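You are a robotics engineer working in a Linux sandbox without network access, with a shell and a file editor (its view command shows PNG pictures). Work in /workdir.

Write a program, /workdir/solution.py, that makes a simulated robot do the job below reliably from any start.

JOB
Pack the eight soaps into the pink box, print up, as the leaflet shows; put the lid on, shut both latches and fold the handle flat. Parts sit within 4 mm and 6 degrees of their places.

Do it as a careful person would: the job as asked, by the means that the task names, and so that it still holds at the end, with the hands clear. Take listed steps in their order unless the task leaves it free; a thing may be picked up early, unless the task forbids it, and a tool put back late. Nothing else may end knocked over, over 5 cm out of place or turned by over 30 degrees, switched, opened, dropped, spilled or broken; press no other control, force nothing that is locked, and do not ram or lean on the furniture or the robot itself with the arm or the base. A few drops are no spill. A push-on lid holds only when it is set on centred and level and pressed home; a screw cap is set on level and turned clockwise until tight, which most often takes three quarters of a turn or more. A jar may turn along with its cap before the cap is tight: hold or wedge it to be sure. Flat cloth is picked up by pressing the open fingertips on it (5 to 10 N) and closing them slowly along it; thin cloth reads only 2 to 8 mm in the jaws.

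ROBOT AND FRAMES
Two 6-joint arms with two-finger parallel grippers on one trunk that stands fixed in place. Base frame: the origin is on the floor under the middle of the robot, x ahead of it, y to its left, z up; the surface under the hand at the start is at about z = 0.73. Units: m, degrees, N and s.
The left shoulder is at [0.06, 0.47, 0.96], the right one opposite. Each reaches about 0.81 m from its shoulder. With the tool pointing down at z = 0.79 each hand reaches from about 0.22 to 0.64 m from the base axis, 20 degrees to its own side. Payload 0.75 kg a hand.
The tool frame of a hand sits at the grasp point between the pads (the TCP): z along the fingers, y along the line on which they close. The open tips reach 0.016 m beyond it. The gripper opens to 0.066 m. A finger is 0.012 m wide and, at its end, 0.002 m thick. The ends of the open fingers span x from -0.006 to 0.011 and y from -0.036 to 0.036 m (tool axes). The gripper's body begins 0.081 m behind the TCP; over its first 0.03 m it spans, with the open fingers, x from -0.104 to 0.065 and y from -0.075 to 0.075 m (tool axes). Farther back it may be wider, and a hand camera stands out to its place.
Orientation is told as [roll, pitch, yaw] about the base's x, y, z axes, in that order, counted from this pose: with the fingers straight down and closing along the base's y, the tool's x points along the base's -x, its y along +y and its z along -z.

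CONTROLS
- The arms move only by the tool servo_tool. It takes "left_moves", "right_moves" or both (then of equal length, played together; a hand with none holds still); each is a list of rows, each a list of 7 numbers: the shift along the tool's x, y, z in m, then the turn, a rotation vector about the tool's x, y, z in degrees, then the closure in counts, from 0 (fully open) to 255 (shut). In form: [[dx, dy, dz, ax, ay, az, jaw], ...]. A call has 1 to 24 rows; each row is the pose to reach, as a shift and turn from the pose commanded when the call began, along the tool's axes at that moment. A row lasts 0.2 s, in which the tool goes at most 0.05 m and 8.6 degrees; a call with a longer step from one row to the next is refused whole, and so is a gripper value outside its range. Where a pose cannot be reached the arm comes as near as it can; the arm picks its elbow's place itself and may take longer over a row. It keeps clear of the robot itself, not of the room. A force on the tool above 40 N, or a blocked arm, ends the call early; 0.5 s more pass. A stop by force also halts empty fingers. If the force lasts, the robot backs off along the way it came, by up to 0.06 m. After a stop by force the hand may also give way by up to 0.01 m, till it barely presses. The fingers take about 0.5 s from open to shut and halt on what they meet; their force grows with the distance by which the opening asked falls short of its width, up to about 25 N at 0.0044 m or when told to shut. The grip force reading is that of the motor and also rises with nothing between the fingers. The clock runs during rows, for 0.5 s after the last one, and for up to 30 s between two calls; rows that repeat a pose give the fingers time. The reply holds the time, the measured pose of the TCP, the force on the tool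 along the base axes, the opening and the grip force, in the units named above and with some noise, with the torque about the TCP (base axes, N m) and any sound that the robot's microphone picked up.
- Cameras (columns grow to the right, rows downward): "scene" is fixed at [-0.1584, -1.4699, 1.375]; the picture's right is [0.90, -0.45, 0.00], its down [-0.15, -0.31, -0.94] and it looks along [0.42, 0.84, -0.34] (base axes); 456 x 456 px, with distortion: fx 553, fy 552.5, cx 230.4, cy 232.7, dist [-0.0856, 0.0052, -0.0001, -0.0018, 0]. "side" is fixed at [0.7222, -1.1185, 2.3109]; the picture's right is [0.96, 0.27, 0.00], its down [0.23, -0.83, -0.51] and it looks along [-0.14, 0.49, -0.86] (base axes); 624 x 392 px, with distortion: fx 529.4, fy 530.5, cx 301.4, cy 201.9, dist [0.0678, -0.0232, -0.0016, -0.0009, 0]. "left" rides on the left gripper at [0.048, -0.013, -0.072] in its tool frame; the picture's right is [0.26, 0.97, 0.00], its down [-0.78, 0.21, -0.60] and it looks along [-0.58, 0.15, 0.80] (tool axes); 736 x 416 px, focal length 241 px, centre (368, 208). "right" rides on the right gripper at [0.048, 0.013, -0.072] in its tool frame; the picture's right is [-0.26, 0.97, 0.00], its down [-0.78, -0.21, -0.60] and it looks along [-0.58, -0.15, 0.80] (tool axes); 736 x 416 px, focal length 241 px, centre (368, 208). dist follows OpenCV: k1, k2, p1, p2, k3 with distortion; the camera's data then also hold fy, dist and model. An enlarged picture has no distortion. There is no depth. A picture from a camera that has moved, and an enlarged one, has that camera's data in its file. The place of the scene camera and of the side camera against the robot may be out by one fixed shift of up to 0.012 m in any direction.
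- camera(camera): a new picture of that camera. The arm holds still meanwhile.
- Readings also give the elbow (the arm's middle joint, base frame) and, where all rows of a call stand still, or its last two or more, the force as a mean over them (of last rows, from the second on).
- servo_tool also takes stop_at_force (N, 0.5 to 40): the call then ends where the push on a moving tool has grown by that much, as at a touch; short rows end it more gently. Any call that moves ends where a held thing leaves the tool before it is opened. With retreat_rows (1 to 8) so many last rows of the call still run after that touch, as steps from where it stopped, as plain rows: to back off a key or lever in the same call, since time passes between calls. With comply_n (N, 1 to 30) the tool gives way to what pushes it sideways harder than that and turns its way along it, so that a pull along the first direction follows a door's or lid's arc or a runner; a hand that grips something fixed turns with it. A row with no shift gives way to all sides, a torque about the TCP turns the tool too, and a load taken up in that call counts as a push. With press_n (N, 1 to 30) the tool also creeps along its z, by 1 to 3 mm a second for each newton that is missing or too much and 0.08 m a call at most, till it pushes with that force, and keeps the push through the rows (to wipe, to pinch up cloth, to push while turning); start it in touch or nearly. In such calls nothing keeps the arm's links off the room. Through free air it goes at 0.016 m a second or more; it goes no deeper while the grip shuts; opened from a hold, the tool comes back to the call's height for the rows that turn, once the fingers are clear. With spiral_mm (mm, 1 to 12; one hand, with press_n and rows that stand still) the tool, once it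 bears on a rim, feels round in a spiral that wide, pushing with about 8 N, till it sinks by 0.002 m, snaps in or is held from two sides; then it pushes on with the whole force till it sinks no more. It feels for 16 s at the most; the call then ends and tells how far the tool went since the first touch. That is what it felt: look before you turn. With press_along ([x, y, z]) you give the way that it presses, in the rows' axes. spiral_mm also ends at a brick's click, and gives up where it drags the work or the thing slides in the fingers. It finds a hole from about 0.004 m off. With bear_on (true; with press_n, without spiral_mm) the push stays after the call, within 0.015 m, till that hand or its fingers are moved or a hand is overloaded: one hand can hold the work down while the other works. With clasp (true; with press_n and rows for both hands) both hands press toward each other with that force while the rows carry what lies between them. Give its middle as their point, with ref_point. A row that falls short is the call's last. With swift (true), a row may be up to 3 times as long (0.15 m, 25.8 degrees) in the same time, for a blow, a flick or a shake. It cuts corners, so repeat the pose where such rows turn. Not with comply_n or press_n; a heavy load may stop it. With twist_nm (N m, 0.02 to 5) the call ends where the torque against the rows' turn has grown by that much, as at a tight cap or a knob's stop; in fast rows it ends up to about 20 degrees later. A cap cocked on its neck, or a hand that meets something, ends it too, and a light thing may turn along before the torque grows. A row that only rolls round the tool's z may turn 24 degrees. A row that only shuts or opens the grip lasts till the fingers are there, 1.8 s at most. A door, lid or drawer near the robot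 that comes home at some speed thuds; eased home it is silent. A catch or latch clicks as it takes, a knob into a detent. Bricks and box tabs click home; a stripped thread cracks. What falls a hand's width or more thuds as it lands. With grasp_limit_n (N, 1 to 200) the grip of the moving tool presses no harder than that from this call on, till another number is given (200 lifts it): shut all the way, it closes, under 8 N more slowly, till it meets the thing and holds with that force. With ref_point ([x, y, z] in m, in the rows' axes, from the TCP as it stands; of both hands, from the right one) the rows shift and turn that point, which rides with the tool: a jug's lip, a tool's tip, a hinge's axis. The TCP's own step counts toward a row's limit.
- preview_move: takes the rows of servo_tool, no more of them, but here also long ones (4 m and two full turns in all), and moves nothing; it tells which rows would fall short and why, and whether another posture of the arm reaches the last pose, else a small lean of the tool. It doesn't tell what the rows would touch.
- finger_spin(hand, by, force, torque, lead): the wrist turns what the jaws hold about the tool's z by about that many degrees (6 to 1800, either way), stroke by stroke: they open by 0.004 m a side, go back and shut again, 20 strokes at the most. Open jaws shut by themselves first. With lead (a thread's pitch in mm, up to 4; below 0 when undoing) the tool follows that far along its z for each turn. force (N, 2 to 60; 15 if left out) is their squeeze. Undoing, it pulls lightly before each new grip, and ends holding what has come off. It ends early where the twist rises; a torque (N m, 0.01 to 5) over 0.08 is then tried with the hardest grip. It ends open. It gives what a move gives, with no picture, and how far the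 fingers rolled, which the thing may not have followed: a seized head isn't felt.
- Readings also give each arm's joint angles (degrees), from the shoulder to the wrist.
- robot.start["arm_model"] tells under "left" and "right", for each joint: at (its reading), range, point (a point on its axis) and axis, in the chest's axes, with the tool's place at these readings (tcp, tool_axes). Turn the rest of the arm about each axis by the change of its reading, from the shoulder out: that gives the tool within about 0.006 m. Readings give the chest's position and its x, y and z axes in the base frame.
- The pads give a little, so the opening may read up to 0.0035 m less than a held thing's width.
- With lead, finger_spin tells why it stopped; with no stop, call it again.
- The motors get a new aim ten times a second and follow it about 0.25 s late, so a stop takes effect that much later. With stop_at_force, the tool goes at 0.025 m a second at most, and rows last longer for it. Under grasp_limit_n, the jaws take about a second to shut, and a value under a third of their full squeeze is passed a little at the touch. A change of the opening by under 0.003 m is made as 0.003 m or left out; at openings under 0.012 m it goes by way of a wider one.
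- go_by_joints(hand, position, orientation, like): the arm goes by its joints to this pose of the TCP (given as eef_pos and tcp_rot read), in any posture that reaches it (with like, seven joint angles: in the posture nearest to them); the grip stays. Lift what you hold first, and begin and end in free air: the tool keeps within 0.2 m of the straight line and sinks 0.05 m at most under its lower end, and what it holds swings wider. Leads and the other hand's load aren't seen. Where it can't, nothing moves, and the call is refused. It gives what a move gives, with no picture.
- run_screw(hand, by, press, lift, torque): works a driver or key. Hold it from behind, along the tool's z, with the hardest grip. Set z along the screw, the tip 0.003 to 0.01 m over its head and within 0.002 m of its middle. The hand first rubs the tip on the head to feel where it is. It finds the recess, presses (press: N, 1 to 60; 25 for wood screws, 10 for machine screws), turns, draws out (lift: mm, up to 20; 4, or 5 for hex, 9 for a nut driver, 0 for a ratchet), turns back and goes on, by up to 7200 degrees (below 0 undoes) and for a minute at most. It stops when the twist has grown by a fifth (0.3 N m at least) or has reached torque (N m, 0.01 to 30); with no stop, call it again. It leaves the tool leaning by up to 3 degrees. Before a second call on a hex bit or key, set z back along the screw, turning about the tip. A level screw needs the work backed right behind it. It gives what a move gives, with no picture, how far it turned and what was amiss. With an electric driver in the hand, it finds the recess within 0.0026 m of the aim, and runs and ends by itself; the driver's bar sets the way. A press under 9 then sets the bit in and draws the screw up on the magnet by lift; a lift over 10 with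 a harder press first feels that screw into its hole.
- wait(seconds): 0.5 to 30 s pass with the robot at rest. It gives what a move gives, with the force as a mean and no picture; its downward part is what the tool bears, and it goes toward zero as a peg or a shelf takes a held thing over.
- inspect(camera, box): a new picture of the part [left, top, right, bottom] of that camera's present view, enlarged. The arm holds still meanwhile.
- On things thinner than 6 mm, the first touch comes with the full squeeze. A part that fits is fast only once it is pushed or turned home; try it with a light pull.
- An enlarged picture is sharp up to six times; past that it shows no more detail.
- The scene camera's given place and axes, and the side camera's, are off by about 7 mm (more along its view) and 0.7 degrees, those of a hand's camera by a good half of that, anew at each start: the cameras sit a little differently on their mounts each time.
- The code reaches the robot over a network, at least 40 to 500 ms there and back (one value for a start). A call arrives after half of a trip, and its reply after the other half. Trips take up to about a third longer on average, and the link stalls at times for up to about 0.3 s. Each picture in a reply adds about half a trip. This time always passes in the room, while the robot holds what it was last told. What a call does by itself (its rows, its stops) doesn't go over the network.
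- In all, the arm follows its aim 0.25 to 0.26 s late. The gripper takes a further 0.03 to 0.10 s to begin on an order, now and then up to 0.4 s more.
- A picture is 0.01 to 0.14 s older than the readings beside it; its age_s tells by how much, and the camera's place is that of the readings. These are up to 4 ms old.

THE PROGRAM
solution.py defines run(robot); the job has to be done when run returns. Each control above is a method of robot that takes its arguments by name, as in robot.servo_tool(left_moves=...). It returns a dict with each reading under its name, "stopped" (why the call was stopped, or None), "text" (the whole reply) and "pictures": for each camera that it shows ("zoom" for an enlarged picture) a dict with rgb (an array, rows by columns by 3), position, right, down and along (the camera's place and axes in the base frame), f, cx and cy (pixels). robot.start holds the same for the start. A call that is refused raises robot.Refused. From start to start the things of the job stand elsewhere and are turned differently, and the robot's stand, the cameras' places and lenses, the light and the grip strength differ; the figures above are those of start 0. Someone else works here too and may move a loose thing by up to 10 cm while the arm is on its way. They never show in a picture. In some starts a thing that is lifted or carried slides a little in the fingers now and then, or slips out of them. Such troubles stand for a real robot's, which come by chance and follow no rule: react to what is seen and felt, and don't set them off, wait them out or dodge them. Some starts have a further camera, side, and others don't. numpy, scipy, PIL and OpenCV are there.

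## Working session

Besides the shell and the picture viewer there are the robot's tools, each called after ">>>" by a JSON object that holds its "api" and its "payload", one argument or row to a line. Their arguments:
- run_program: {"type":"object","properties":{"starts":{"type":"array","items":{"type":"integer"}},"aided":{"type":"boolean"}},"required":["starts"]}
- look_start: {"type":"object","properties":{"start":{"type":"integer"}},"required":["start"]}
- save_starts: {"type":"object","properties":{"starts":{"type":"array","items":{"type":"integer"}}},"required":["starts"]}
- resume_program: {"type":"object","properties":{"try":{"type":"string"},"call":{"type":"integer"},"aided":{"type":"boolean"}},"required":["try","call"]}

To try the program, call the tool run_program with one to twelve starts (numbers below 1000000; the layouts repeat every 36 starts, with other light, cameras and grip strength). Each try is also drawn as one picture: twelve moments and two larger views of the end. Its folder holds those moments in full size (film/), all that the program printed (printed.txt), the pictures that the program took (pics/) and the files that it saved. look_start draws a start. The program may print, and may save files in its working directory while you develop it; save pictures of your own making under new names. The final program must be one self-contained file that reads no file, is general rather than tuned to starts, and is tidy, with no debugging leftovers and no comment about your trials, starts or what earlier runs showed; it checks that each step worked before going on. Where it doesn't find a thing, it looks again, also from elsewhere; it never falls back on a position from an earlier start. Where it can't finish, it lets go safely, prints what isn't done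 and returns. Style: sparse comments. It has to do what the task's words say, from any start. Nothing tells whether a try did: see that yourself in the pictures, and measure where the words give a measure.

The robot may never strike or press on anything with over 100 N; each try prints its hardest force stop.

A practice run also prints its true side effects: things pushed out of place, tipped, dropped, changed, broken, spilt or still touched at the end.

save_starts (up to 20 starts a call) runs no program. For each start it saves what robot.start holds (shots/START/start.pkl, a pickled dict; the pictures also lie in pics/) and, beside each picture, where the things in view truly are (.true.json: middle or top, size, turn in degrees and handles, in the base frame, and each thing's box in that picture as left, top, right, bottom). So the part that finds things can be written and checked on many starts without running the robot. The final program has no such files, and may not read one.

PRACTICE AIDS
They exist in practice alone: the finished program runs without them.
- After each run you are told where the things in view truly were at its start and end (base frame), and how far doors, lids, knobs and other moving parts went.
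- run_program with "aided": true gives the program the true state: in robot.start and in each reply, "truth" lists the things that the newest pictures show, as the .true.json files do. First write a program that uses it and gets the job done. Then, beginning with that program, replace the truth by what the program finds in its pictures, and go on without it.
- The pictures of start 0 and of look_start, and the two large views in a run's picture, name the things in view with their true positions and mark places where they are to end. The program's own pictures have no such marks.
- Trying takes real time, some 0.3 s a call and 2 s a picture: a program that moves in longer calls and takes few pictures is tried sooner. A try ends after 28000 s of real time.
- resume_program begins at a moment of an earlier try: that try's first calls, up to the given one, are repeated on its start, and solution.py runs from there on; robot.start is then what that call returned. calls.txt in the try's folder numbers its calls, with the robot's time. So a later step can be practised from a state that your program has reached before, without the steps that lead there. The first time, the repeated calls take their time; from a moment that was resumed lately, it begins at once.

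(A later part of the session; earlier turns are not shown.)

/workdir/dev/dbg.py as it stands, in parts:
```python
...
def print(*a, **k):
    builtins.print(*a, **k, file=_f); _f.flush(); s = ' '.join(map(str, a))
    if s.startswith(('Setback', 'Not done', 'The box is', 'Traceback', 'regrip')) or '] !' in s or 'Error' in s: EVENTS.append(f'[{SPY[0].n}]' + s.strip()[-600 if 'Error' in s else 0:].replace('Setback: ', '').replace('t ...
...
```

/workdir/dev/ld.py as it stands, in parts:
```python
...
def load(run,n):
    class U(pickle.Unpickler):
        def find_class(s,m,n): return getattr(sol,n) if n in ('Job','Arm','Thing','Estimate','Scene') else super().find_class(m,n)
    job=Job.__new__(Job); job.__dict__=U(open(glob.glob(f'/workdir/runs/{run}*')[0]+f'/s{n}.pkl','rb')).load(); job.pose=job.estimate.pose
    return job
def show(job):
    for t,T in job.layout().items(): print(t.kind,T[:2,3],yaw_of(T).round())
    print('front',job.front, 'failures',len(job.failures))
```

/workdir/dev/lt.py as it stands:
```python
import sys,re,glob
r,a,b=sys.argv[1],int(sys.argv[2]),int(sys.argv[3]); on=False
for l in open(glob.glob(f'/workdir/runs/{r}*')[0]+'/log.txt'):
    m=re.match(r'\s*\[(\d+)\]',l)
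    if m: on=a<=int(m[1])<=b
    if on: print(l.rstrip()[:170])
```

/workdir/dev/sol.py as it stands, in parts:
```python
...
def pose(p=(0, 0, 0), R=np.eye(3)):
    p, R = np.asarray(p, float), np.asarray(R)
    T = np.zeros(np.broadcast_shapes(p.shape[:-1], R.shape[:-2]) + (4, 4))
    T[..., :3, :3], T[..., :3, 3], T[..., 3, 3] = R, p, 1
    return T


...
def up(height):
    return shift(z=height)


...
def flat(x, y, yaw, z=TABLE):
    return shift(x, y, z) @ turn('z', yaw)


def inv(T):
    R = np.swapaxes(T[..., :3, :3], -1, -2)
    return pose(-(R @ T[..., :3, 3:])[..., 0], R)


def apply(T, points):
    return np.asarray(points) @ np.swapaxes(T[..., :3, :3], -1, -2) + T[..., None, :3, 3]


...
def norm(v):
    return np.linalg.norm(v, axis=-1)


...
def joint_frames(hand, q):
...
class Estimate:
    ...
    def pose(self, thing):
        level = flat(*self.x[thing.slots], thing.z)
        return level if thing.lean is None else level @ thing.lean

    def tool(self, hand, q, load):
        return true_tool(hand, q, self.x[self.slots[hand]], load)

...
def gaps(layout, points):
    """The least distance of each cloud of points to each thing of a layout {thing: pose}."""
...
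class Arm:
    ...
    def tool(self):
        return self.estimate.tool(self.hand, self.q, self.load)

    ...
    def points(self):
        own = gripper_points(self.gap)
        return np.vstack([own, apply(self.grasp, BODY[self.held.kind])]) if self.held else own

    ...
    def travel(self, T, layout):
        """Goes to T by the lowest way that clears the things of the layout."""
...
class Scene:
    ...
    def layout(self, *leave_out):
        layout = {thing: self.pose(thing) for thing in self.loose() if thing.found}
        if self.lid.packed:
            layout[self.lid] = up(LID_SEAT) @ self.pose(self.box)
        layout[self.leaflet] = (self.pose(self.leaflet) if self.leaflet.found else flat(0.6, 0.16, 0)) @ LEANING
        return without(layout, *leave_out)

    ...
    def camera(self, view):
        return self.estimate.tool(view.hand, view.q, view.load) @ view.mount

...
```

```bash
cd /workdir/dev; cat src/j_close.py src/k_run.py; cat build.py dbg.py r1.py
```

```text
# ---------------------------------------------------------------- lid, latches and handle

LATCH_HINGE = shift(0.158, 0, -0.013)
HANDLE_HINGE = up(0.018)
HANDLE = np.array([[side * x, 0, r] for side in (1, -1) for x, r in (
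    (0.005, 0.0345), (0.015, 0.0345), (0.025, 0.0345), (0.035, 0.0338), (0.043, 0.031), (0.05, 0.026),
    (0.054, 0.019), (0.053, 0.012))])


# The lower fingertip's ways round a latch's hinge, in mm outward and up. Its pad first drags the hanging
# flap out by its end, then gets under it, lifts it and tips it toward the lid.
BEFORE_FLAP, UNDER_FLAP = (14, -33), (-3, -33)
DRAG_OUT = [(-3, -24), (7, -22), (16, -17), (22, -25), BEFORE_FLAP]
LIFT = [(0, -23), (9, -17), (16, -8), (19, 4), (16, 13), (11, 18), (6, 18), (1, 18), (-4, 18)]


def latch_tools(hinge, end, lean, swing, path):
    """Poses of a hand that points at the box's end, one finger over the other, its camera toward the robot."""
    x, z = np.transpose(path) / 1000
    turned = turn('z', swing) @ turn('y', lean) @ DOWN @ turn('z', end)
    tip = TIP @ shift(0, -np.sign(turned[2, 1]) * OPEN / 2)
    return hinge @ shift(x + 0.0045 * abs(np.sin(swing * DEG)), 0.02 * np.sin(swing * DEG), z) @ turned @ inv(tip)


def handle_angle(view, lid):
    """How far the handle leans from upright toward the lid's y: it is bluer and darker than the lid beside it."""
    angles = np.arange(-94.0, 95)
    bar = view.project(apply(lid @ HANDLE_HINGE @ turn('x', -angles), HANDLE))
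    along = np.concatenate([np.gradient(half, axis=1) for half in np.split(bar, 2, 1)], 1)
    across = unit(along)[..., ::-1] * [1, -1] * view.f / norm(lid[:3, 3])
    inner = np.mean([sample(view.rgb, bar + k * across) for k in (-0.0015, 0, 0.0015)], 0)
    outer = np.mean([sample(view.rgb, bar + k * across) for k in (-0.007, 0.007)], 0)
    contrast = blueness(inner) - blueness(outer) + 0.008 * ramp(brighter(outer, inner), 0, 0.3)
    score = (np.clip(contrast, -0.01, 0.04) * (sample(view.free, bar) > 0.99)).mean(1)
    print('handle score', score.max().round(4))  # DEBUG
    return angles[score.argmax()] if score.max() > 0.0058 else None


def flap_hangs(view, lid):
    """Whether the pink bar behind the latch toward the lid's x shows; None if the fingers hide the place."""
    bar = view.project(apply(lid @ LATCH_HINGE, grid([-0.004, 0, 0.0026], np.linspace(-0.02, 0.02, 9), [0.009])))
    shown = sample(view.free, bar) > 0.99
    return bool(np.median(redness(sample(view.rgb, bar))[shown]) > 0.05) if shown.sum() > 2 else None


def lid_rise(lid):
    """How far the highest edge of a lid stands above its place on the box."""
    return apply(lid, outline_points(LID_OUT, 0)[0])[:, 2].max() - TABLE - LID_SEAT


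class Closing(Packing):
    def __init__(self, robot):
        super().__init__(robot)
        self.seated = self.latched = self.folded = False
        self.open_ends, self.off_centre = [-90, 90], []

    def lid_frame(self, end=90):
        """The lid's pose with x toward the robot's left (90) or right (-90)."""
        lid = up(LID_SEAT) @ self.pose(self.box)
        return lid @ turn('z', 180 * (lid[1, 0] * end < 0))

    def seat_for(self, arm, grip):
        """The lid's place in the box's frame, the way round that suits the arm."""
        return max((flat(0, 0, flip, LID_SEAT) for flip in (0, 180)),
                   key=lambda T: joint_margin(arm.joints_for(HOVER @ self.pose(self.box) @ T @ grip)))

    def try_seat(self, arm, seat):
        """Lowers the lid; gives how high it stays."""
        def over(height):
            return up(height) @ self.pose(self.box) @ seat @ inv(arm.grasp)

        arm.line(over(0.022), learn=True)
        arm.settle(over(0.015), arm.grasp)
        self.check_held(arm)
        arm.settle(over(0.013), arm.grasp)
        self.lower(arm, over(-0.001), arm.grasp, 0.004)
        self.check_held(arm)
        lid = inv(self.pose(self.box)) @ arm.tool @ arm.grasp  # DEBUG
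        print('lid', (lid[:3, 3] * 1000).round(1), tilt_of(lid).round(1), arm.force, true_lid(arm))  # DEBUG
        return lid_rise(arm.tool @ arm.grasp)

    def put_lid(self):
        self.off_centre = [soap.name for index, soap in self.filled.items() if self.misfit(index) > 1]
        self.station_box()
        arm, grip = self.take('right'), LID_HOLDS[0].grip
        self.look_in_box(arm)
        # The lid will hide the box, so the arm first sees it from the posture that sets the lid on.
        self.glance(arm, self.box, up(0.03) @ self.pose(self.box) @ self.seat_for(arm, grip) @ grip)
        self.fetch('lid', LID_HOLDS)
        seat = self.seat_for(arm, inv(arm.grasp))
        arm.travel(HOVER @ self.pose(self.box) @ seat @ inv(arm.grasp), self.layout())
        self.check_held(arm)
        for x, y in ((0, 0), (4, 0), (-4, 0), (0, 3.5), (0, -3.5), (7, 0), (-7, 0)):
            high = self.try_seat(arm, shift(x / 1000, y / 1000) @ seat)
            if not 0.0065 < high < 0.025:
                break
            arm.line(up(0.02) @ arm.tool, step=0.012)
            self.check_held(arm)
        if high > 0.0065:
            raise Setback('the lid does not go down')
        self.lid.packed = True
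        self.release(arm, TABLE + LID_SEAT)
        arm.line(up(0.06) @ arm.tool, step=0.015)

    def write_off(self, arm):
        thing = arm.held
        super().write_off(arm)
        if thing is self.lid and self.over_box(self.pose(thing)[:3, 3]):
            thing.packed = True

    def lift_off(self, arm, lid):
        self.estimate.put(self.lid, lid)
        self.lid.lean, arm.opening = inv(self.pose(self.lid)) @ lid, LID_HOLDS[0].opening
        T = max((lid @ hold.grip for hold in LID_HOLDS[:2]), key=lambda T: joint_margin(arm.joints_for(T)))
        arm.travel(HOVER @ T, self.layout())
        self.grasp(arm, self.lid, T, 0.04)

    def press_home(self, arm, lid):
        """Presses on the raised end of a lid that one latch holds, and draws it away from that latch."""
        lid = lid @ turn('z', 180 * (lid[2, 0] < 0))
        T, arm.opening = pose(apply(lid, [[0.1, 0, 0.02]])[0]) @ grip_pose(0, 0, 0), 0.02
        arm.travel(HOVER @ T, self.layout())
        arm.line(up(0.01) @ T, learn=True)
        for along in (0, 0.005, 0.01):
            arm.press(up(-0.006) @ pose(along * lid[:3, 0]) @ T, 10)
        arm.line(HOVER @ arm.tool)
        self.open_ends = [-90, 90]

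    def check_lid(self):
        """Looks whether the lid lies flat on the box."""
        arm = self.take('right')
        arm.opening = OPEN
        for distance, aside in BOX_VIEWS:
            arm.travel(self.box_view(arm, distance + 0.03, aside), self.layout())
            view = arm.picture()
            view.hide_fingers(arm.mount, arm.gap)
            sighting = follow_outline(view, inv(self.camera(view)) @ self.lid_frame(), lid_edges)
            if sighting:
                break
        else:
            self.lid.packed, self.lid.known, self.lid.z = self.latched, False, TABLE
            raise Setback('the lid is not seen on the box')
        lid = self.camera(view) @ sighting.T
        print('lid rise', round(lid_rise(lid) * 1000, 1), tilt_of(lid).round(1), sighting.match)  # DEBUG
        if lid_rise(lid) > 0.007:
            (self.press_home if self.latched else self.lift_off)(arm, lid)
            raise Setback('the lid lay askew')
        self.seated = True
        self.look_in_box(arm, 0.25)

    def see_closed(self, view, end=90):
        """The lid's frame as this picture's camera sees it."""
        if self.box not in view.sightings:
            self.box.known = False
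            raise Setback('the box is not where it was')
        return view.sightings[self.box].T @ inv(self.pose(self.box)) @ self.lid_frame(end)

    def look_close(self, arm):
        """The arm's errors are little known where it points level, so each picture may shift it."""
        self.estimate.doubt_arm(arm.hand, spread(0.003, 0.4))
        a = inv(self.pose(self.box)) @ arm.tool @ TIP  # DEBUG
        view = self.observe(arm)
        print('surprise', round(self.estimate.surprise), ((inv(self.pose(self.box)) @ arm.tool @ TIP - a)[:3, 3] * 1000).round(1))  # DEBUG
        return view

    def sight_end(self, arm, places):
        """Looks at the box's end from one place after the other till it shows."""
        for place in places:
            arm.travel(place, self.layout())
            if self.box in self.look_close(arm).sightings:
                return
        self.box.known = False
        raise Setback('the box is not where it was')

    def line_up(self, end):
        """Brings an arm before a latch; gives the arm, its poses along a path and a place to look from."""
        self.search([self.box])
        others = self.layout(self.box, self.lid)
        for swing, lean, hand in itertools.product((0, 10, -10, 20, -20, 30, -30, 42, -42), (88, 80), HANDS):
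            def tools(*path):
                return latch_tools(self.lid_frame(end) @ LATCH_HINGE, end, lean, swing, path)

            def place(height):
                return up(height) @ tools(UNDER_FLAP)[0] @ shift(0.03, 0, -0.075)

            way = np.concatenate([[place(0.11), place(0)], tools(UNDER_FLAP, *LIFT)])
            q = self.arms[hand].joints_for(way)
            if joint_margin(q).min() > 3 and q[:, 2].min() > 20 and gaps(others, apply(way, gripper_points(OPEN))).min() > 0.015:
                arm = self.take(hand)
                arm.opening = OPEN
                self.sight_end(arm, map(place, (0.11, 0.14, 0.08)))
                self.sight_end(arm, map(place, (0, -0.01)))
                print('stroke', hand, swing, lean, q[2])  # DEBUG
                return arm, tools, place(0.11)
        raise Setback('a latch is out of reach')

    def stroke_latch(self, end):
        """Gives whether the latch clicked, and whether its flap still hangs."""
        arm, tools, place = self.line_up(end)
        def say(tag, p):  # DEBUG
            print(tag, p, (self.lid_frame(end)[:3, :3].T @ arm.miss(tools(p)[0]) * 1000).round(1), arm.force, (arm.command - arm.q).round(1))  # DEBUG
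        for point in ((24, -44), (20, -24), BEFORE_FLAP):
            arm.line(*tools(point), learn=True)
        self.look_close(arm)
        arm.clicked = False
        for way in (DRAG_OUT, LIFT):
            for point in (BEFORE_FLAP, UNDER_FLAP):
                arm.settle(tools(point)[0], across=0.002, upright=0.002, tries=3)
                say('at', point)  # DEBUG
            for point in way:
                T = tools(point)[0]
                arm.line(T, step=0.008)
                if not arm.clicked:
                    arm.settle(T, across=0.003, upright=0.003, tries=2)
                say('at', point)  # DEBUG
                if arm.clicked or norm(arm.miss(T)) > 0.009:
                    break
        arm.line(shift(*0.025 * self.lid_frame(end)[:3, 0]) @ arm.tool, place)
        self.estimate.loosen(self.box, (0.003, 0.003, 1))
        view = self.look_close(arm)
        hangs = flap_hangs(view, self.see_closed(view, end)) if self.box in view.sightings else None
        print('latch', arm.clicked, hangs, angles(arm))  # DEBUG
        return arm.clicked, not arm.clicked if hangs is None else hangs

    def shut_latch(self):
        """A latch clicks as it takes; one that stays up through three silent strokes was shut already."""
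        for _ in range(3):
            clicked, hangs = self.stroke_latch(self.open_ends[0])
            if hangs:
                self.seated = False
                raise Setback('a latch has not shut')
            if clicked:
                break
        self.open_ends, self.latched = self.open_ends[1:], True

    def see_handle(self):
        self.search([self.box])
        arm = self.take('right')
        arm.opening = 0.03
        for distance, aside in ((0.28, 40), (0.24, 28), (0.3, 55)):
            lid = self.lid_frame()
            view = self.look_at(arm, lid[:3, 3] + [0, 0, 0.02], distance, yaw_of(lid) - np.array([aside, 50]), (36, 28), (0, -0.45, 1))
            angle = handle_angle(view, self.see_closed(view))
            print('handle', angle, angles(arm))  # DEBUG
            if angle is not None:
                return arm, angle
        raise Setback('the handle is not seen')

    def push_handle(self, arm, side, path):
        """Leads both fingertips along a path: mm toward one side of the handle's hinge and over it."""
        hinge, path = self.lid_frame() @ HANDLE_HINGE, np.array(path) / 1000
        for tilt in (0, 8, 16, 24):
            tools = hinge @ shift(0, side * path[:, 0], path[:, 1]) @ turn('z', -90) @ grip_pose(tilt, 0, 0)
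            if arm.joints_for(tools)[:, 2].min() > 17:
                break
        arm.travel(up(0.03) @ tools[0], self.layout())
        arm.line(tools[0], learn=True)
        arm.settle(tools[0], across=0.001, upright=0.002)
        arm.line(*tools[1:], step=0.008)
        print('pushed', (arm.miss(tools[-1]) * 1000).round(1), arm.force)  # DEBUG
        arm.line(up(0.03) @ shift(*(tools[-2] - tools[-1])[:3, 3] / 2) @ tools[-1])

    def fold_handle(self):
        """The handle folds to one side only; a light nudge tells which."""
        arm, angle = self.see_handle()
        side = 1 if angle > -3 else -1
        for depth in (0, 2, 4, 6, 8):
            if abs(angle) < 13:
                self.push_handle(arm, side, [(-21, 28), (depth, 28)])
                before, angle = angle, self.see_handle()[1]
                side *= 1 if side * (angle - before) > 4 else -1
        for depth in (0, 0, -4, -8):
            if abs(angle) < 13:
                break
            if abs(angle) < 50:
                self.push_handle(arm, np.sign(angle), [(-21, 28), (0, 27), (12, 21), (22, 12)])
                angle = self.see_handle()[1]
                continue
            reach, height = 34.5 * np.sin(abs(angle) * DEG), 34.5 * np.cos(angle * DEG)
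            self.push_handle(arm, np.sign(angle), [(reach, height + 12), (33, height / 2), (34, depth)])
            angle = self.see_handle()[1]
            self.folded = abs(angle) >= 84
            if self.folded:
                return
        raise Setback('the handle does not fold flat')


# ---------------------------------------------------------------- the job

class Job(Closing):
    def steps(self):
        """Each step's name, whether it is still to do, and the action that works on it."""
        return (('freeing the hands', any(arm.held for arm in self.arms.values()), self.recover),
                ('finding the things', not self.surveyed, self.survey),
                ('packing the soaps', not self.lid.packed and bool(self.unfinished_slots()), self.pack_next),
                ('putting the lid on', not self.lid.packed, self.put_lid),
                ('seating the lid', not self.seated, self.check_lid),
                ('shutting the latches', bool(self.open_ends), self.shut_latch),
                ('folding the handle', not self.folded, self.fold_handle))

    def attempt(self, action):
        try:
            action()
            return True
        except (Setback, self.robot.Refused, np.linalg.LinAlgError) as setback:
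            print('Setback:', setback)
            return False

    def work(self):
        setbacks = 0
        while setbacks < 10:
            actions = [action for _, to_do, action in self.steps() if to_do]
            if not actions:
                break
            if self.attempt(actions[0]):
                setbacks, self.attempted = 0, []
                checkpoint(self)  # DEBUG
            else:
                setbacks += 1
                self.attempt(self.recover)
        for arm in self.arms.values():
            if arm.held:
                self.attempt(lambda: self.let_go(arm))
            self.attempt(lambda: arm.travel(PARKED[arm.hand], self.layout()))
        left = [name for name, to_do, _ in self.steps() if to_do]
        left += ['centring a ' + name for name in self.off_centre]
        print('Not done: ' + ', '.join(left) if left else 'The box is packed and shut.')


def run(robot):
    Job(robot).work()
import sys,os,textwrap,base64
os.chdir('/workdir')
def prints():
    s='# Grey pictures of the printed faces, 1 mm a pixel (JPEG).\nPRINT_PICTURES = {\n'
    for k in('red','green','cream'):
        t=base64.b64encode(open(f'dev/print_{k}.jpg','rb').read()).decode()
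        s+=f"    '{k}': (\n"+''.join(f"        '{t[i:i+108]}'\n" for i in range(0,len(t),108))+'    ),\n'
    return s+'}\n\n'
def source(*extra):
    fs=sorted(os.listdir('dev/src')); fs=[f for f in fs if f.endswith('.py')]
    s=open('dev/src/'+fs[0]).read()+prints()+''.join(open('dev/src/'+f).read() for f in fs[1:])
    return s.rstrip()+'\n'+''.join('\n\n'+open(e).read() for e in extra)
if __name__=='__main__':
    open('solution.py','w').write(source(*sys.argv[1:])); open('dev/sol.py','w').write(source())
import pickle, time, traceback
np.set_printoptions(suppress=True, precision=4, linewidth=170)
LOG = []
import builtins
_f = open('log.txt', 'w'); EVENTS = []
def print(*a, **k):
    builtins.print(*a, **k, file=_f); _f.flush(); s = ' '.join(map(str, a))
    if s.startswith(('Setback', 'Not done', 'The box is', 'Traceback', 'regrip')) or '] !' in s or 'Error' in s: EVENTS.append(f'[{SPY[0].n}]' + s.strip()[-600 if 'Error' in s else 0:].replace('Setback: ', '').replace('the ', ''))
SPY = []
class Spy:
    def __init__(s, r): s.r, s.start, s.Refused, s.n, s.truth = r, r.start, r.Refused, 0, {}
    def __getattr__(s, k):
        def f(**kw):
            rep = getattr(s.r, k)(**kw); s.n += 1
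            for l in rep['text'].split('\n'):
                if any(w in l.lower() for w in ('reach', 'sound', 'hear', 'stopped', 'click', 'thud', 'slip', 'left the')): print(f'   [{s.n}] !', l[:200])
            if rep.get('truth') and k == 'camera': s.truth = rep['truth']
            return rep
        return f
def report(job):
    for t in job.things + [job.leaflet]: print('  ', t.kind, t.known, job.estimate.x[t.slots].round(3), end=';')
    print()
_obs = Scene.observe
def observe(self, arm):
    v = _obs(self, arm)
    LOG.append(dict(n=arm.robot.n, hand=arm.hand, q=v.q, load=v.load, gap=arm.gap, mount=v.mount, balance=arm.balance, grasp=v.grasp, cam=self.camera(v), truth=arm.robot.truth,
                    poses=[(t.kind, self.pose(t), t.known) for t in self.things], seen=[(self.things.index(t), s.T, s.information, s.match, s.seen) for t, s in v.sightings.items()]))
    print(f'   [{arm.robot.n}] {arm.hand[0]} sees', ' '.join(f'{t.kind[0]}{s.match:.2f}' for t, s in v.sightings.items()), 'lost:' + ''.join(t.kind[0] for t in self.things if t.found and not t.known) if any(t.found and not t.known for t in self.things) else '',
          '' if not arm.held else 'NOT IN HAND' if v.grasp is None else f'tip in {arm.held.kind} {((inv(v.grasp) @ TIP)[:3, 3] * 1000).round(1)} {Rotation.from_matrix((inv(v.grasp) @ inv(DOWN))[:3, :3]).as_euler("xyz", degrees=True).round(1)}')
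    return v
Scene.observe = observe
GO = []
_go = Arm.go
def go(self, way, step=0.02, learn=True, dwell=False):
    q0, c0 = self.q, self.command
    _go(self, way, step, learn, dwell)
    GO.append(dict(n=self.robot.n, hand=self.hand, q0=q0, c0=c0, way=np.array(way), command=self.command, q=self.q, load=self.load, learn=learn, step=step, force=self.force))
Arm.go = go
def guarded(f):
    def run(robot):
        SPY.append(Spy(robot))
        try: f(SPY[0])
        except Exception: print(traceback.format_exc()[-900:])
        builtins.print('; '.join(EVENTS)[-1100:], 'wall', round(time.time() - T0))
        pickle.dump(LOG, open('log.pkl', 'wb')); pickle.dump(GO, open('go.pkl', 'wb'))
    return run
def true_off(job, index):
    tr = job.arms['right'].robot.truth
    if not tr: return None
    tr = tr if isinstance(tr, list) else tr.get('things', tr)
    mid = lambda t: np.array(t['centre'])
    yaw = lambda t: t['yaw']
    try:
        b = [t for t in tr if t['name'] == 'storage box'][0]
        B = flat(*mid(b)[:2], yaw(b)); B = B @ turn('z', 180 * ((inv(B) @ job.pose(job.box))[0, 0] < 0))
        S = B @ slot_pose(index); c = (S @ up(-SOAP[SLOTS[index][0]][2] / 2))[:3, 3]
        s = min((t for t in tr if t['name'] == 'soap pack'), key=lambda t: norm(mid(t) - c))
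        return (S[:3, :3].T @ (mid(s) - c) * 1000).round(1), round(wrap(yaw(s) - yaw_of(S), 180), 1)
    except Exception as e: return repr(e)
def resumed(robot, path=None):
    st = dict(robot.wait(seconds=0.5))
    if path:
        import sys, types
        class U(pickle.Unpickler):
            def find_class(s, m, n): return globals()[n] if n in ('Job', 'Arm', 'Thing', 'Estimate', 'Scene') else super().find_class(m, n)
        job = Job.__new__(Job); job.__dict__ = U(open(path, 'rb')).load()
        job.pose = job.estimate.pose; job.robot = robot
        for t in job.things + [job.leaflet]: t.name = NAMES[t.kind]; t.__dict__.setdefault('lean', None)
        for k, v in dict(surveyed=True, open_ends=[-90, 90], folded=False, seated=False, latched=False, off_centre=[], tries=[0] * 8).items(): job.__dict__.setdefault(k, v)
        for a in job.arms.values(): a.robot = robot; a.clicked = False; a.read(st); a.__dict__.setdefault('learnt_at', a.q)
        return job
    st['pictures'] = {h: robot.camera(camera=h)['pictures'][h] for h in HANDS}
    robot.start = st
    return Job(robot)
def save(job, name='state.pkl'):
    import sys, types
    m = sys.modules.setdefault(Job.__module__, types.ModuleType(Job.__module__))
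    for c in (Job, Arm, Thing, Estimate): setattr(m, c.__name__, c)
    rs = [a.robot for a in job.arms.values()]
    for a in job.arms.values(): a.robot = None
    pickle.dump({k: v for k, v in job.__dict__.items() if k not in ('pose', 'robot', 'filled')}, open(name, 'wb'))
    for a, r in zip(job.arms.values(), rs): a.robot = r
def zoom(job, arm, point, k=4):
    v = arm.picture() if False else None
    cam = arm.tool @ arm.mount; P = apply(inv(cam), [point])[0]; u = P[:2] / P[2] * 241.3 + [368, 208]
    w, h = 368 / k, 208 / k; u = np.clip(u, [w, h], [736 - w, 416 - h])
    p = arm.robot.inspect(camera=arm.hand, box=[int(x) for x in (u[0] - w, u[1] - h, u[0] + w, u[1] + h)])['pictures']['zoom']
    LOG.append(dict(n=arm.robot.n, hand=arm.hand, cam=cam, zoom=(p['f'], p['cx'], p['cy']), poses=[(t.kind, job.pose(t), t.known) for t in job.things], q=arm.q, zaxes=camera_place(p), given=forward(arm.hand, arm.q) @ arm.given_mount))
    print('zoom', arm.robot.n)
def angles(arm):
    tr = arm.robot.truth; tr = tr if isinstance(tr, list) else tr.get('things', [])
    return [(t['name'].split()[-2][0] + t['name'].split()[-1][0], t['now']) for t in tr if 'now' in t] + [t['centre'][:2] + [t['yaw']] for t in tr if t['name'] == 'storage box']
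def checkpoint(job):
    n = job.robot.n; save(job, f's{n}.pkl'); print('-- checkpoint', n, 'cpu', round(time.process_time()), 'wall', round(time.time() - T0))
T0 = time.time()
def true_lid(arm):
    tr = {t['name']: t for t in arm.robot.truth or []}
    return [(tr[k]['centre'], tr[k]['yaw'], tr[k].get('tilt')) for k in ('soap box lid', 'storage box') if k in tr]
@guarded
def run(robot):
    Job(robot).work()
```

View /workdir/runs/030_start225/pics/062_zoom.png

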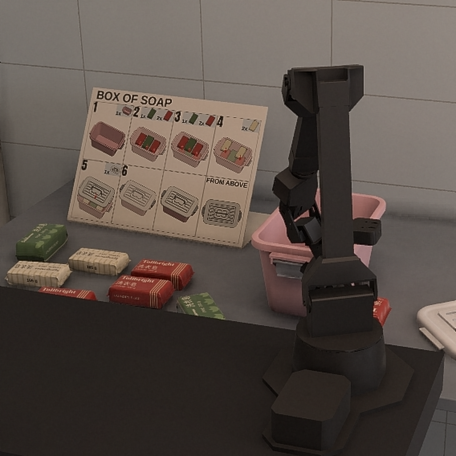

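```bash
cd /workdir; python -c "
import cv2
a=cv2.imread('runs/030_start225/pics/063_side.png'); print(a.shape)
b=cv2.resize(a,None,fx=2,fy=2,interpolation=cv2.INTER_CUBIC); cv2.imwrite('pics/m.png',b)
"; cat runs/030_start225/log.txt; cat runs/030_start225/calls.txt | tail -20; cd dev; python lt.py 029_start225 36 70; cat r9.py
```

```text
(392, 624, 3)
31 55.8 s servo_tool
32 55.9 s camera
33 57.0 s servo_tool
34 58.0 s servo_tool
35 59.0 s servo_tool
36 60.0 s servo_tool
37 60.9 s servo_tool
38 61.9 s servo_tool
39 62.9 s servo_tool
40 65.3 s servo_tool
41 66.7 s servo_tool
42 69.1 s servo_tool
43 69.2 s camera
44 69.3 s camera
45 75.7 s servo_tool
46 81.0 s servo_tool
47 82.1 s wait
48 82.1 s camera
49 82.3 s inspect
50 82.4 s camera
   [44] r sees   tip in red [  0.5   0.1 -24.2] [  -0.1  -29.3 -179.4]
   [46] ! stopped in row 24 (right hand): the force on the tool passed its limit at 49 N (the readings are from after the stop); the commanded pose is now the measured on
Setback: the right arm was stopped
   [50] r sees   NOT IN HAND
   [51] ! stopped in row 3 (right hand): the force on the tool passed its limit at 48 N (the readings are from after the stop); the commanded pose is now the measured one
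Setback: the right arm was stopped
   [55] r sees   NOT IN HAND
   [56] ! stopped in row 3 (right hand): the force on the tool passed its limit at 47 N (the readings are from after the stop); the commanded pose is now the measured one
Setback: the right arm was stopped
   [60] r sees   NOT IN HAND
   [63] r sees   NOT IN HAND
move box slide right [ 0.569 -0.27 ] [ 0.48 -0.28] 98.0
   [69] r sees l0.96
@guarded
def run(robot):
    r = robot.wait(seconds=0.5)
    builtins.print(robot.start['text'][:1500])
    for c in ('scene', 'side'):
        try:
            robot.camera(camera=c)
            if c == 'scene': robot.inspect(camera=c, box=[60, 100, 300, 340])
        except Exception as e: builtins.print(e)
```

View /workdir/pics/m.png

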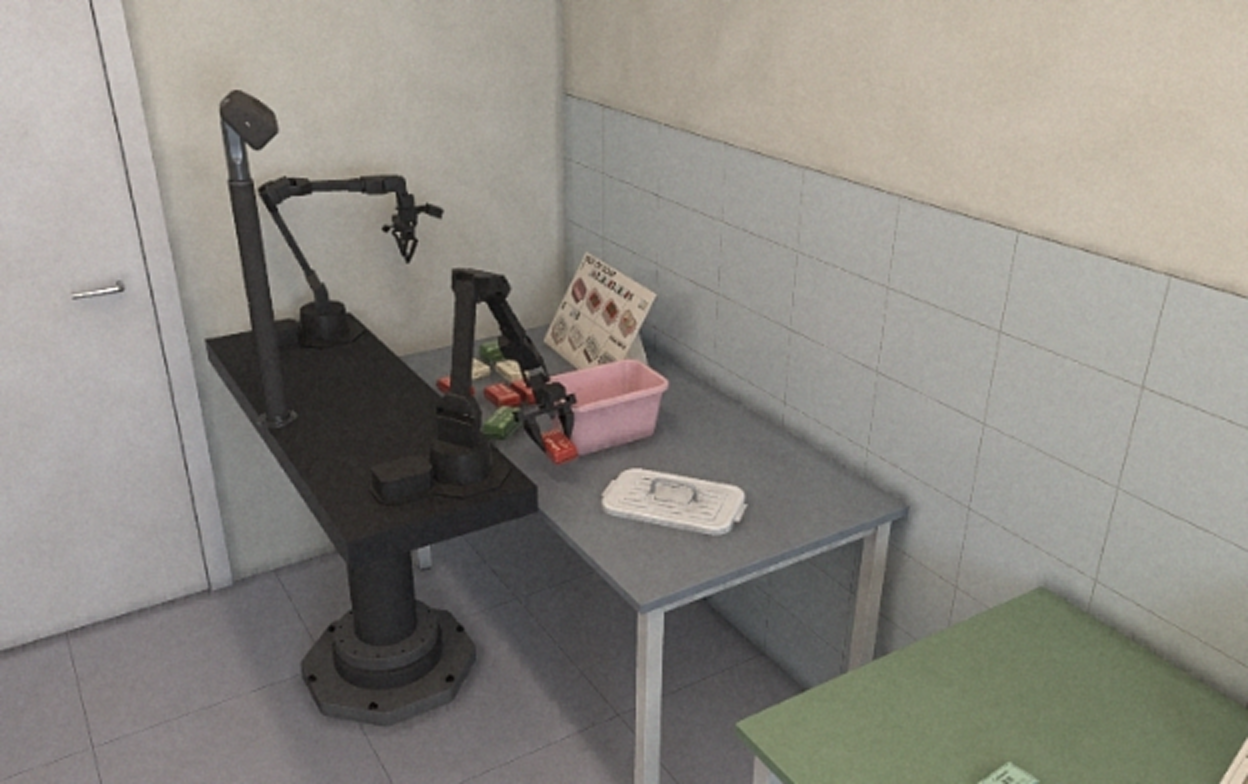

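```bash
cd /workdir/dev; python lt.py 029_start225 20 47; cat ld.py; ls ../runs/029_start225/ | head -30; sed -n 40,50p ../runs/029_start225/calls.txt
```

```text
   [21] l sees b0.99 r0.91 r0.84 g0.81 r0.89 c0.89 g0.96
   [23] l sees b0.98 r0.89 r0.89 r0.72 r0.90 c0.89 g0.95
   [25] l sees r0.91 c0.88 g0.92 c0.83
   [28] l sees r0.93 g0.96
-- checkpoint 28 cpu 8 wall 40
move red carry right [ 0.576 -0.014] [ 0.31 -0.43] 90.0
   [32] r sees r0.92
   [44] r sees   tip in red [  0.5   0.1 -24.2] [  -0.1  -29.3 -179.4]
   [46] ! stopped in row 24 (right hand): the force on the tool passed its limit at 49 N (the readings are from after the stop); the commanded pose is now the measured on
Setback: the right arm was stopped
import sys,pickle,glob; sys.path[:0]=['/workdir/dev']
import sol; from sol import *
np.set_printoptions(suppress=True, precision=3, linewidth=170)
def load(run,n):
    class U(pickle.Unpickler):
        def find_class(s,m,n): return getattr(sol,n) if n in ('Job','Arm','Thing','Estimate','Scene') else super().find_class(m,n)
    job=Job.__new__(Job); job.__dict__=U(open(glob.glob(f'/workdir/runs/{run}*')[0]+f'/s{n}.pkl','rb')).load(); job.pose=job.estimate.pose
    return job
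def show(job):
    for t,T in job.layout().items(): print(t.kind,T[:2,3],yaw_of(T).round())
    print('front',job.front, 'failures',len(job.failures))
calls.txt
film
film.png
go.pkl
log.pkl
log.txt
pics
printed.txt
s112.pkl
s133.pkl
s178.pkl
s237.pkl
s28.pkl
s282.pkl
s349.pkl
s392.pkl
s463.pkl
s507.pkl
s545.pkl
s549.pkl
s589.pkl
s645.pkl
s685.pkl
s719.pkl
solution.py
40 65.3 s servo_tool
41 66.7 s servo_tool
42 69.1 s servo_tool
43 69.2 s camera
44 69.3 s camera
45 75.7 s servo_tool
46 81.0 s servo_tool
47 82.2 s servo_tool
48 83.6 s servo_tool
49 83.7 s camera
50 83.8 s camera
```

```bash
cd /workdir/dev; cat > t72.py <<'E'
from ld import *
job=load('029_start225',28); show(job)
LOG=pickle.load(open('/workdir/runs/029_start225/log.pkl','rb'))
L=[l for l in LOG if l['n']==44][0]; L2=[l for l in LOG if l['n']==50][0]
print([(t['name'],t['centre'],t['yaw']) for t in LOG[5]['truth'] if 'box' in t['name']])
arm=job.arms['right']; soap=min(job.soaps,key=lambda s:norm(job.pose(s)[:2,3]-[0.576,-0.014]))
arm.held=soap; arm.grasp=L['grasp']; arm.q=L['q']; arm.gap=L['gap']
print('q',arm.q,'stop q',L2['q'])
rec=[]
arm.go=lambda way,*a,**k: rec.append(way)
for yaw in (90,):
    T=up(0.035)@flat(0.31,-0.43,yaw,soap.table_z)@inv(arm.grasp)
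    arm.travel(T,job.layout())
    corners=[arm.q,*rec[-1]]; print(np.array(corners))
    way=np.vstack([np.linspace(a,b,int(np.abs(b-a).max()/5)+2) for a,b in zip(corners,corners[1:])])
    tools=job.estimate.tool('right',way,arm.load)
    pts=arm.points()
    for q,t in zip(way,tools):
        P=apply(t,pts); g=gaps({job.box:job.pose(job.box)},P[:,None])[:,0]
        fr=joint_frames('right',q)
        print(q.round(),t[:3,3],'gap',g.min().round(3),pts[g.argmin()],'wrist',fr[4][:3,3],'elbow',fr[2][:3,3])
E
python t72.py
```

```text
box [ 0.571 -0.267] 1.0
lid [ 0.495 -0.673] 129.0
red [0.384 0.008] -88.0
red [ 0.576 -0.014] -123.0
red [0.298 0.123] -83.0
red [0.462 0.002] -86.0
green [ 0.314 -0.144] 39.0
cream [0.482 0.148] 92.0
green [0.516 0.294] 6.0
cream [0.395 0.231] 98.0
leaflet [0.742 0.126] -4.0
front 0.24572187885288677 failures 0Traceback (most recent call last):
  File "/workdir/dev/t72.py", line 5, in <module>
    print([(t['name'],t['centre'],t['yaw']) for t in LOG[5]['truth'] if 'box' in t['name']])
                                  ~^^^^^^^
KeyError: 'yaw'
```

```bash
cd /workdir/dev; sed -i "s/t\['yaw'\]) for/t.get('yaw')) for/" t72.py; python t72.py | tail -45
```

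```text
[ 40.  17.  33.  11.  45. -24.] [ 0.555 -0.019  0.786] gap 0.051 [ 0.065 -0.016 -0.114] wrist [ 0.507 -0.1    0.96 ] elbow [ 0.286 -0.283  1.047]
[ 40.  19.  31.  11.  50. -23.] [ 0.557 -0.017  0.821] gap 0.054 [ 0.065 -0.016 -0.114] wrist [ 0.51  -0.098  0.995] elbow [ 0.284 -0.285  1.057]
[ 40.  20.  28.  10.  55. -22.] [ 0.558 -0.016  0.856] gap 0.068 [ 0.065 -0.016 -0.099] wrist [ 0.51  -0.098  1.03 ] elbow [ 0.281 -0.287  1.067]
[ 40.  22.  25.  10.  60. -21.] [ 0.556 -0.017  0.891] gap 0.085 [ 0.065 -0.016 -0.085] wrist [ 0.509 -0.099  1.065] elbow [ 0.278 -0.29   1.077]
[ 40.  24.  22.   9.  64. -20.] [ 0.553 -0.021  0.926] gap 0.093 [ 0.061 -0.028 -0.004] wrist [ 0.506 -0.102  1.1  ] elbow [ 0.275 -0.293  1.086]
[ 40.  24.  22.   9.  64. -20.] [ 0.553 -0.021  0.926] gap 0.093 [ 0.061 -0.028 -0.004] wrist [ 0.506 -0.102  1.1  ] elbow [ 0.275 -0.293  1.086]
[ 39.  27.  25.   8.  65. -15.] [ 0.551 -0.032  0.929] gap 0.083 [ 0.061 -0.028 -0.004] wrist [ 0.504 -0.107  1.106] elbow [ 0.272 -0.297  1.097]
[ 39.  29.  28.   7.  66. -10.] [ 0.549 -0.043  0.933] gap 0.075 [ 0.061 -0.028 -0.004] wrist [ 0.502 -0.113  1.112] elbow [ 0.269 -0.301  1.107]
[39. 31. 31.  5. 66. -5.] [ 0.546 -0.055  0.936] gap 0.068 [ 0.061 -0.028 -0.004] wrist [ 0.5   -0.119  1.118] elbow [ 0.265 -0.306  1.117]
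[38. 33. 34.  4. 67. -0.] [ 0.542 -0.068  0.939] gap 0.062 [ 0.061 -0.028 -0.004] wrist [ 0.497 -0.125  1.123] elbow [ 0.261 -0.311  1.127]
[38. 35. 37.  3. 68.  5.] [ 0.538 -0.08   0.942] gap 0.058 [ 0.06  -0.028 -0.004] wrist [ 0.493 -0.131  1.128] elbow [ 0.257 -0.316  1.136]
[38. 37. 40.  2. 68. 10.] [ 0.533 -0.093  0.945] gap 0.056 [ 0.06  -0.028 -0.004] wrist [ 0.49  -0.138  1.133] elbow [ 0.253 -0.321  1.145]
[37. 39. 43.  1. 69. 14.] [ 0.528 -0.106  0.948] gap 0.055 [ 0.039 -0.029  0.008] wrist [ 0.486 -0.145  1.138] elbow [ 0.248 -0.327  1.154]
[37. 42. 45. -0. 70. 19.] [ 0.523 -0.119  0.951] gap 0.05 [-0.002 -0.029  0.031] wrist [ 0.482 -0.152  1.143] elbow [ 0.243 -0.332  1.163]
[37. 44. 48. -1. 70. 24.] [ 0.517 -0.133  0.954] gap 0.04 [-0.042 -0.029  0.054] wrist [ 0.477 -0.159  1.147] elbow [ 0.237 -0.338  1.171]
[36. 46. 51. -3. 71. 29.] [ 0.51  -0.146  0.957] gap 0.032 [-0.044 -0.029  0.054] wrist [ 0.472 -0.166  1.151] elbow [ 0.231 -0.344  1.18 ]
[36. 48. 54. -4. 72. 34.] [ 0.504 -0.16   0.96 ] gap 0.033 [-0.044 -0.028  0.055] wrist [ 0.466 -0.174  1.154] elbow [ 0.225 -0.349  1.187]
[36. 50. 57. -5. 72. 39.] [ 0.496 -0.174  0.962] gap 0.035 [-0.044 -0.028  0.055] wrist [ 0.46  -0.181  1.158] elbow [ 0.219 -0.355  1.195]
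[35. 52. 60. -6. 73. 44.] [ 0.489 -0.188  0.965] gap 0.038 [-0.044 -0.028  0.055] wrist [ 0.454 -0.189  1.16 ] elbow [ 0.212 -0.361  1.202]
[35. 54. 63. -7. 74. 48.] [ 0.481 -0.202  0.967] gap 0.04 [-0.045  0.026  0.055] wrist [ 0.448 -0.197  1.163] elbow [ 0.205 -0.368  1.209]
[35. 57. 66. -8. 74. 53.] [ 0.472 -0.216  0.97 ] gap 0.042 [-0.045  0.026  0.055] wrist [ 0.441 -0.205  1.165] elbow [ 0.198 -0.374  1.215]
[ 35.  59.  69. -10.  75.  58.] [ 0.464 -0.23   0.972] gap 0.044 [-0.045  0.026  0.055] wrist [ 0.434 -0.213  1.167] elbow [ 0.191 -0.38   1.222]
[ 34.  61.  72. -11.  76.  63.] [ 0.454 -0.244  0.974] gap 0.046 [-0.045  0.026  0.055] wrist [ 0.426 -0.221  1.169] elbow [ 0.183 -0.386  1.227]
[ 34.  63.  75. -12.  76.  68.] [ 0.445 -0.259  0.975] gap 0.048 [-0.045  0.026  0.055] wrist [ 0.419 -0.229  1.17 ] elbow [ 0.175 -0.393  1.233]
[ 34.  65.  78. -13.  77.  73.] [ 0.435 -0.273  0.977] gap 0.05 [-0.045  0.026  0.055] wrist [ 0.411 -0.237  1.171] elbow [ 0.167 -0.399  1.238]
[ 33.  67.  81. -14.  78.  78.] [ 0.425 -0.287  0.979] gap 0.052 [-0.045  0.026  0.055] wrist [ 0.402 -0.246  1.171] elbow [ 0.159 -0.405  1.242]
[ 33.  69.  84. -15.  78.  82.] [ 0.414 -0.301  0.98 ] gap 0.055 [-0.045  0.026  0.055] wrist [ 0.394 -0.254  1.171] elbow [ 0.15  -0.412  1.247]
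[ 33.  72.  87. -16.  79.  87.] [ 0.404 -0.316  0.981] gap 0.057 [-0.044  0.028  0.055] wrist [ 0.385 -0.262  1.171] elbow [ 0.141 -0.418  1.25 ]
[ 32.  74.  90. -18.  80.  92.] [ 0.393 -0.33   0.982] gap 0.06 [-0.044  0.028  0.055] wrist [ 0.376 -0.27   1.17 ] elbow [ 0.132 -0.424  1.254]
[ 32.  76.  93. -19.  80.  97.] [ 0.381 -0.344  0.983] gap 0.068 [-0.043  0.029  0.054] wrist [ 0.366 -0.279  1.169] elbow [ 0.123 -0.431  1.257]
[ 32.  78.  96. -20.  81. 102.] [ 0.37  -0.358  0.983] gap 0.08 [-0.023  0.029  0.042] wrist [ 0.357 -0.287  1.168] elbow [ 0.114 -0.437  1.259]
[ 31.  80.  99. -21.  82. 107.] [ 0.358 -0.371  0.984] gap 0.091 [-0.002  0.029  0.031] wrist [ 0.347 -0.295  1.166] elbow [ 0.104 -0.443  1.261]
[ 31.  82. 102. -22.  82. 112.] [ 0.346 -0.385  0.984] gap 0.1 [0.018 0.029 0.02 ] wrist [ 0.337 -0.303  1.164] elbow [ 0.095 -0.449  1.263]
[ 31.  85. 105. -23.  83. 116.] [ 0.334 -0.398  0.984] gap 0.107 [ 0.059  0.03  -0.003] wrist [ 0.327 -0.311  1.161] elbow [ 0.085 -0.455  1.265]
[ 30.  87. 108. -25.  83. 121.] [ 0.322 -0.412  0.984] gap 0.114 [ 0.06   0.029 -0.004] wrist [ 0.317 -0.319  1.158] elbow [ 0.075 -0.461  1.265]
[ 30.  89. 111. -26.  84. 126.] [ 0.309 -0.425  0.983] gap 0.122 [ 0.059  0.03  -0.003] wrist [ 0.306 -0.327  1.154] elbow [ 0.065 -0.467  1.266]
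[ 30.  89. 111. -26.  84. 126.] [ 0.309 -0.425  0.983] gap 0.122 [ 0.059  0.03  -0.003] wrist [ 0.306 -0.327  1.154] elbow [ 0.065 -0.467  1.266]
[ 30.  85. 112. -27.  80. 129.] [ 0.317 -0.423  0.959] gap 0.102 [ 0.059  0.03  -0.003] wrist [ 0.313 -0.324  1.129] elbow [ 0.081 -0.458  1.265]
[ 30.  82. 114. -28.  75. 132.] [ 0.323 -0.422  0.935] gap 0.085 [ 0.06   0.029 -0.004] wrist [ 0.317 -0.321  1.104] elbow [ 0.097 -0.449  1.263]
[ 30.  79. 116. -29.  71. 134.] [ 0.326 -0.422  0.91 ] gap 0.075 [ 0.06   0.029 -0.004] wrist [ 0.319 -0.32   1.079] elbow [ 0.112 -0.44   1.26 ]
[ 30.  75. 117. -30.  66. 137.] [ 0.327 -0.422  0.886] gap 0.063 [ 0.032  0.057 -0.051] wrist [ 0.32  -0.319  1.055] elbow [ 0.127 -0.431  1.256]
[ 30.  72. 119. -31.  62. 140.] [ 0.326 -0.422  0.862] gap 0.054 [ 0.018  0.075 -0.074] wrist [ 0.319 -0.32   1.031] elbow [ 0.142 -0.422  1.251]
[ 30.  69. 121. -33.  58. 143.] [ 0.323 -0.423  0.838] gap 0.044 [ 0.018  0.075 -0.074] wrist [ 0.316 -0.321  1.008] elbow [ 0.157 -0.414  1.245]
[ 30.  65. 122. -34.  53. 145.] [ 0.318 -0.424  0.814] gap 0.043 [ 0.018  0.075 -0.099] wrist [ 0.312 -0.324  0.986] elbow [ 0.171 -0.406  1.238]
[ 30.  62. 124. -35.  49. 148.] [ 0.31  -0.425  0.791] gap 0.048 [ 0.018  0.075 -0.099] wrist [ 0.306 -0.327  0.964] elbow [ 0.185 -0.397  1.229]
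```

```bash
cd /workdir/dev; cat > r9.py <<'E'
@guarded
def run(robot):
    for c in ('side',):
        r = robot.camera(camera=c)
        builtins.print([(t['name'], t['centre'], t.get('yaw')) for t in r['truth'] if 'box' in t['name']])
    builtins.print(robot.start['text'][:900])
E
cd ..; python dev/build.py dev/dbg.py dev/r9.py
```

```text
(no output)
```

>>> {"api": "resume_program", "payload": {
  "try": "029_start225",
  "call": 45,
  "aided": true
}}

```text
start 225: the program ran to its end; ended at 76 s after 1 calls; force stops 0; side effects: tote pack is still touched; picture: runs/031_start225/film.png
truly, at the start (base frame, m): storage box middle [0.572, -0.27, 0.805], turned -179.0 degrees; soap pack middle [0.301, 0.121, 0.747], turned -84.0 degrees; soap pack middle [0.464, -0.001, 0.747], turned -87.0 degrees; soap pack middle [0.486, 0.145, 0.745], turned 92.0 degrees; soap pack middle [0.316, -0.146, 0.752], turned 38.0 degrees; soap pack middle [0.52, 0.291, 0.752], turned 5.0 degrees; soap pack middle [0.386, 0.005, 0.747], turned -88.0 degrees; soap pack middle [0.578, -0.018, 0.747], turned -123.0 degrees; soap pack middle [0.399, 0.228, 0.745], turned 97.0 degrees; soap box lid middle [0.488, -0.667, 0.741], turned -51.0 degrees; pink box right latch middle [0.416, -0.271, 0.841], turned to 168.0 degrees (shut 0.0, open 168.0)
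truly, at the end (base frame, m): storage box middle [0.519, -0.302, 0.805], turned -180.0 degrees; soap pack middle [0.301, 0.121, 0.747], turned -84.0 degrees; soap pack middle [0.464, -0.001, 0.747], turned -87.0 degrees; soap pack middle [0.486, 0.145, 0.745], turned 92.0 degrees; soap pack middle [0.316, -0.146, 0.752], turned 38.0 degrees; soap pack middle [0.52, 0.291, 0.752], turned 5.0 degrees; soap pack middle [0.386, 0.005, 0.747], turned -88.0 degrees; soap pack middle [0.437, -0.266, 0.966], turned 145.0 degrees; soap pack middle [0.399, 0.228, 0.745], turned 97.0 degrees; soap box lid middle [0.488, -0.667, 0.741], turned -51.0 degrees; pink box right latch middle [0.363, -0.302, 0.841], turned to 168.0 degrees (shut 0.0, open 168.0)
truly, parts that move: pink box right latch turns from 0 (shut) to 168 (open) degrees: 168 at the start, 168 to 168 on the way, 168 at the end; soap lid carry handle turns from 0 (shut) to 90 (open) degrees: 90 at the start, 90 to 90 on the way, 90 at the end
[('storage box', [0.519, -0.302, 0.805], -180.0), ('soap box lid', [0.488, -0.667, 0.741], -51.0), ('pink box right latch', [0.363, -0.302, 0.841], None)]
time_s: 75.7
left_eef_pos: [0.3031, 0.422, 1.0466]
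left_tcp_rot: [1.0, -1.7, -11.8]
left_contact_force: [1.7, -0.2, 0.7]
left_ft_torque: [0.02, -0.04, 0.04]
left_finger_gap: 0.0661
left_grip_force: 0.0
left_joint angles: [12.0, -22.1, 0.0, 114.8, -1.1, 85.6, 0.2]
left_elbow: [0.0029, 0.4819, 1.2599]
right_eef_pos: [0.4355, -0.2609, 0.9767]
right_tcp_rot: [-2.5, -11.2, -33.1]
right_contact_force: [4.1, 3.0, -1.5]
right_ft_torque: [0.13, -0.06, 0.0]
right_finger_gap: 0.0574
right_grip_force: 33.3
right_joint angles: [34.3, 13.6, 0.0, 88.9, -11.6, 75.8, 70.3]
right_elbow: [0.1659, -0.3981, 1.2381]
right joints allow a turn about the tool's z of: [100.0, -240.0]
chest position: [-0.0001, -0.0, 0.9599]
chest axes: [[1.0, 0.0, 0.0], [0.0, 1.0, 0.0], [0.0, 0.0, 1.0]]
 wall 41
```

>>> {"api": "resume_program", "payload": {
  "try": "029_start225",
  "call": 32,
  "aided": true
}}

```text
start 225: the program ran to its end; ended at 56 s after 1 calls; force stops 0; side effects: none; picture: runs/032_start225/film.png
truly, at the start (base frame, m): storage box middle [0.572, -0.27, 0.805], turned -179.0 degrees; soap pack middle [0.301, 0.121, 0.747], turned -84.0 degrees; soap pack middle [0.464, -0.001, 0.747], turned -87.0 degrees; soap pack middle [0.486, 0.145, 0.745], turned 92.0 degrees; soap pack middle [0.316, -0.146, 0.752], turned 38.0 degrees; soap pack middle [0.52, 0.291, 0.752], turned 5.0 degrees; soap pack middle [0.386, 0.005, 0.747], turned -88.0 degrees; soap pack middle [0.578, -0.018, 0.747], turned -123.0 degrees; soap pack middle [0.399, 0.228, 0.745], turned 97.0 degrees; soap box lid middle [0.488, -0.667, 0.741], turned -51.0 degrees; pink box right latch middle [0.416, -0.271, 0.841], turned to 168.0 degrees (shut 0.0, open 168.0)
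truly, at the end (base frame, m): storage box middle [0.519, -0.302, 0.805], turned -180.0 degrees; soap pack middle [0.301, 0.121, 0.747], turned -84.0 degrees; soap pack middle [0.464, -0.001, 0.747], turned -87.0 degrees; soap pack middle [0.486, 0.145, 0.745], turned 92.0 degrees; soap pack middle [0.316, -0.146, 0.752], turned 38.0 degrees; soap pack middle [0.52, 0.291, 0.752], turned 5.0 degrees; soap pack middle [0.386, 0.005, 0.747], turned -88.0 degrees; soap pack middle [0.578, -0.018, 0.747], turned -123.0 degrees; soap pack middle [0.399, 0.228, 0.745], turned 97.0 degrees; soap box lid middle [0.488, -0.667, 0.741], turned -51.0 degrees; leaflet middle [0.766, 0.111, 0.863], turned -93.0 degrees; pink box right latch middle [0.363, -0.302, 0.841], turned to 168.0 degrees (shut 0.0, open 168.0)
truly, parts that move: pink box right latch turns from 0 (shut) to 168 (open) degrees: 168 at the start, 168 to 168 on the way, 168 at the end; soap lid carry handle turns from 0 (shut) to 90 (open) degrees: 90 at the start, 90 to 90 on the way, 90 at the end
[('storage box', [0.519, -0.302, 0.805], -180.0), ('soap box lid', [0.488, -0.667, 0.741], -51.0), ('pink box right latch', [0.363, -0.302, 0.841], None)]
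taken
 wall 26
```

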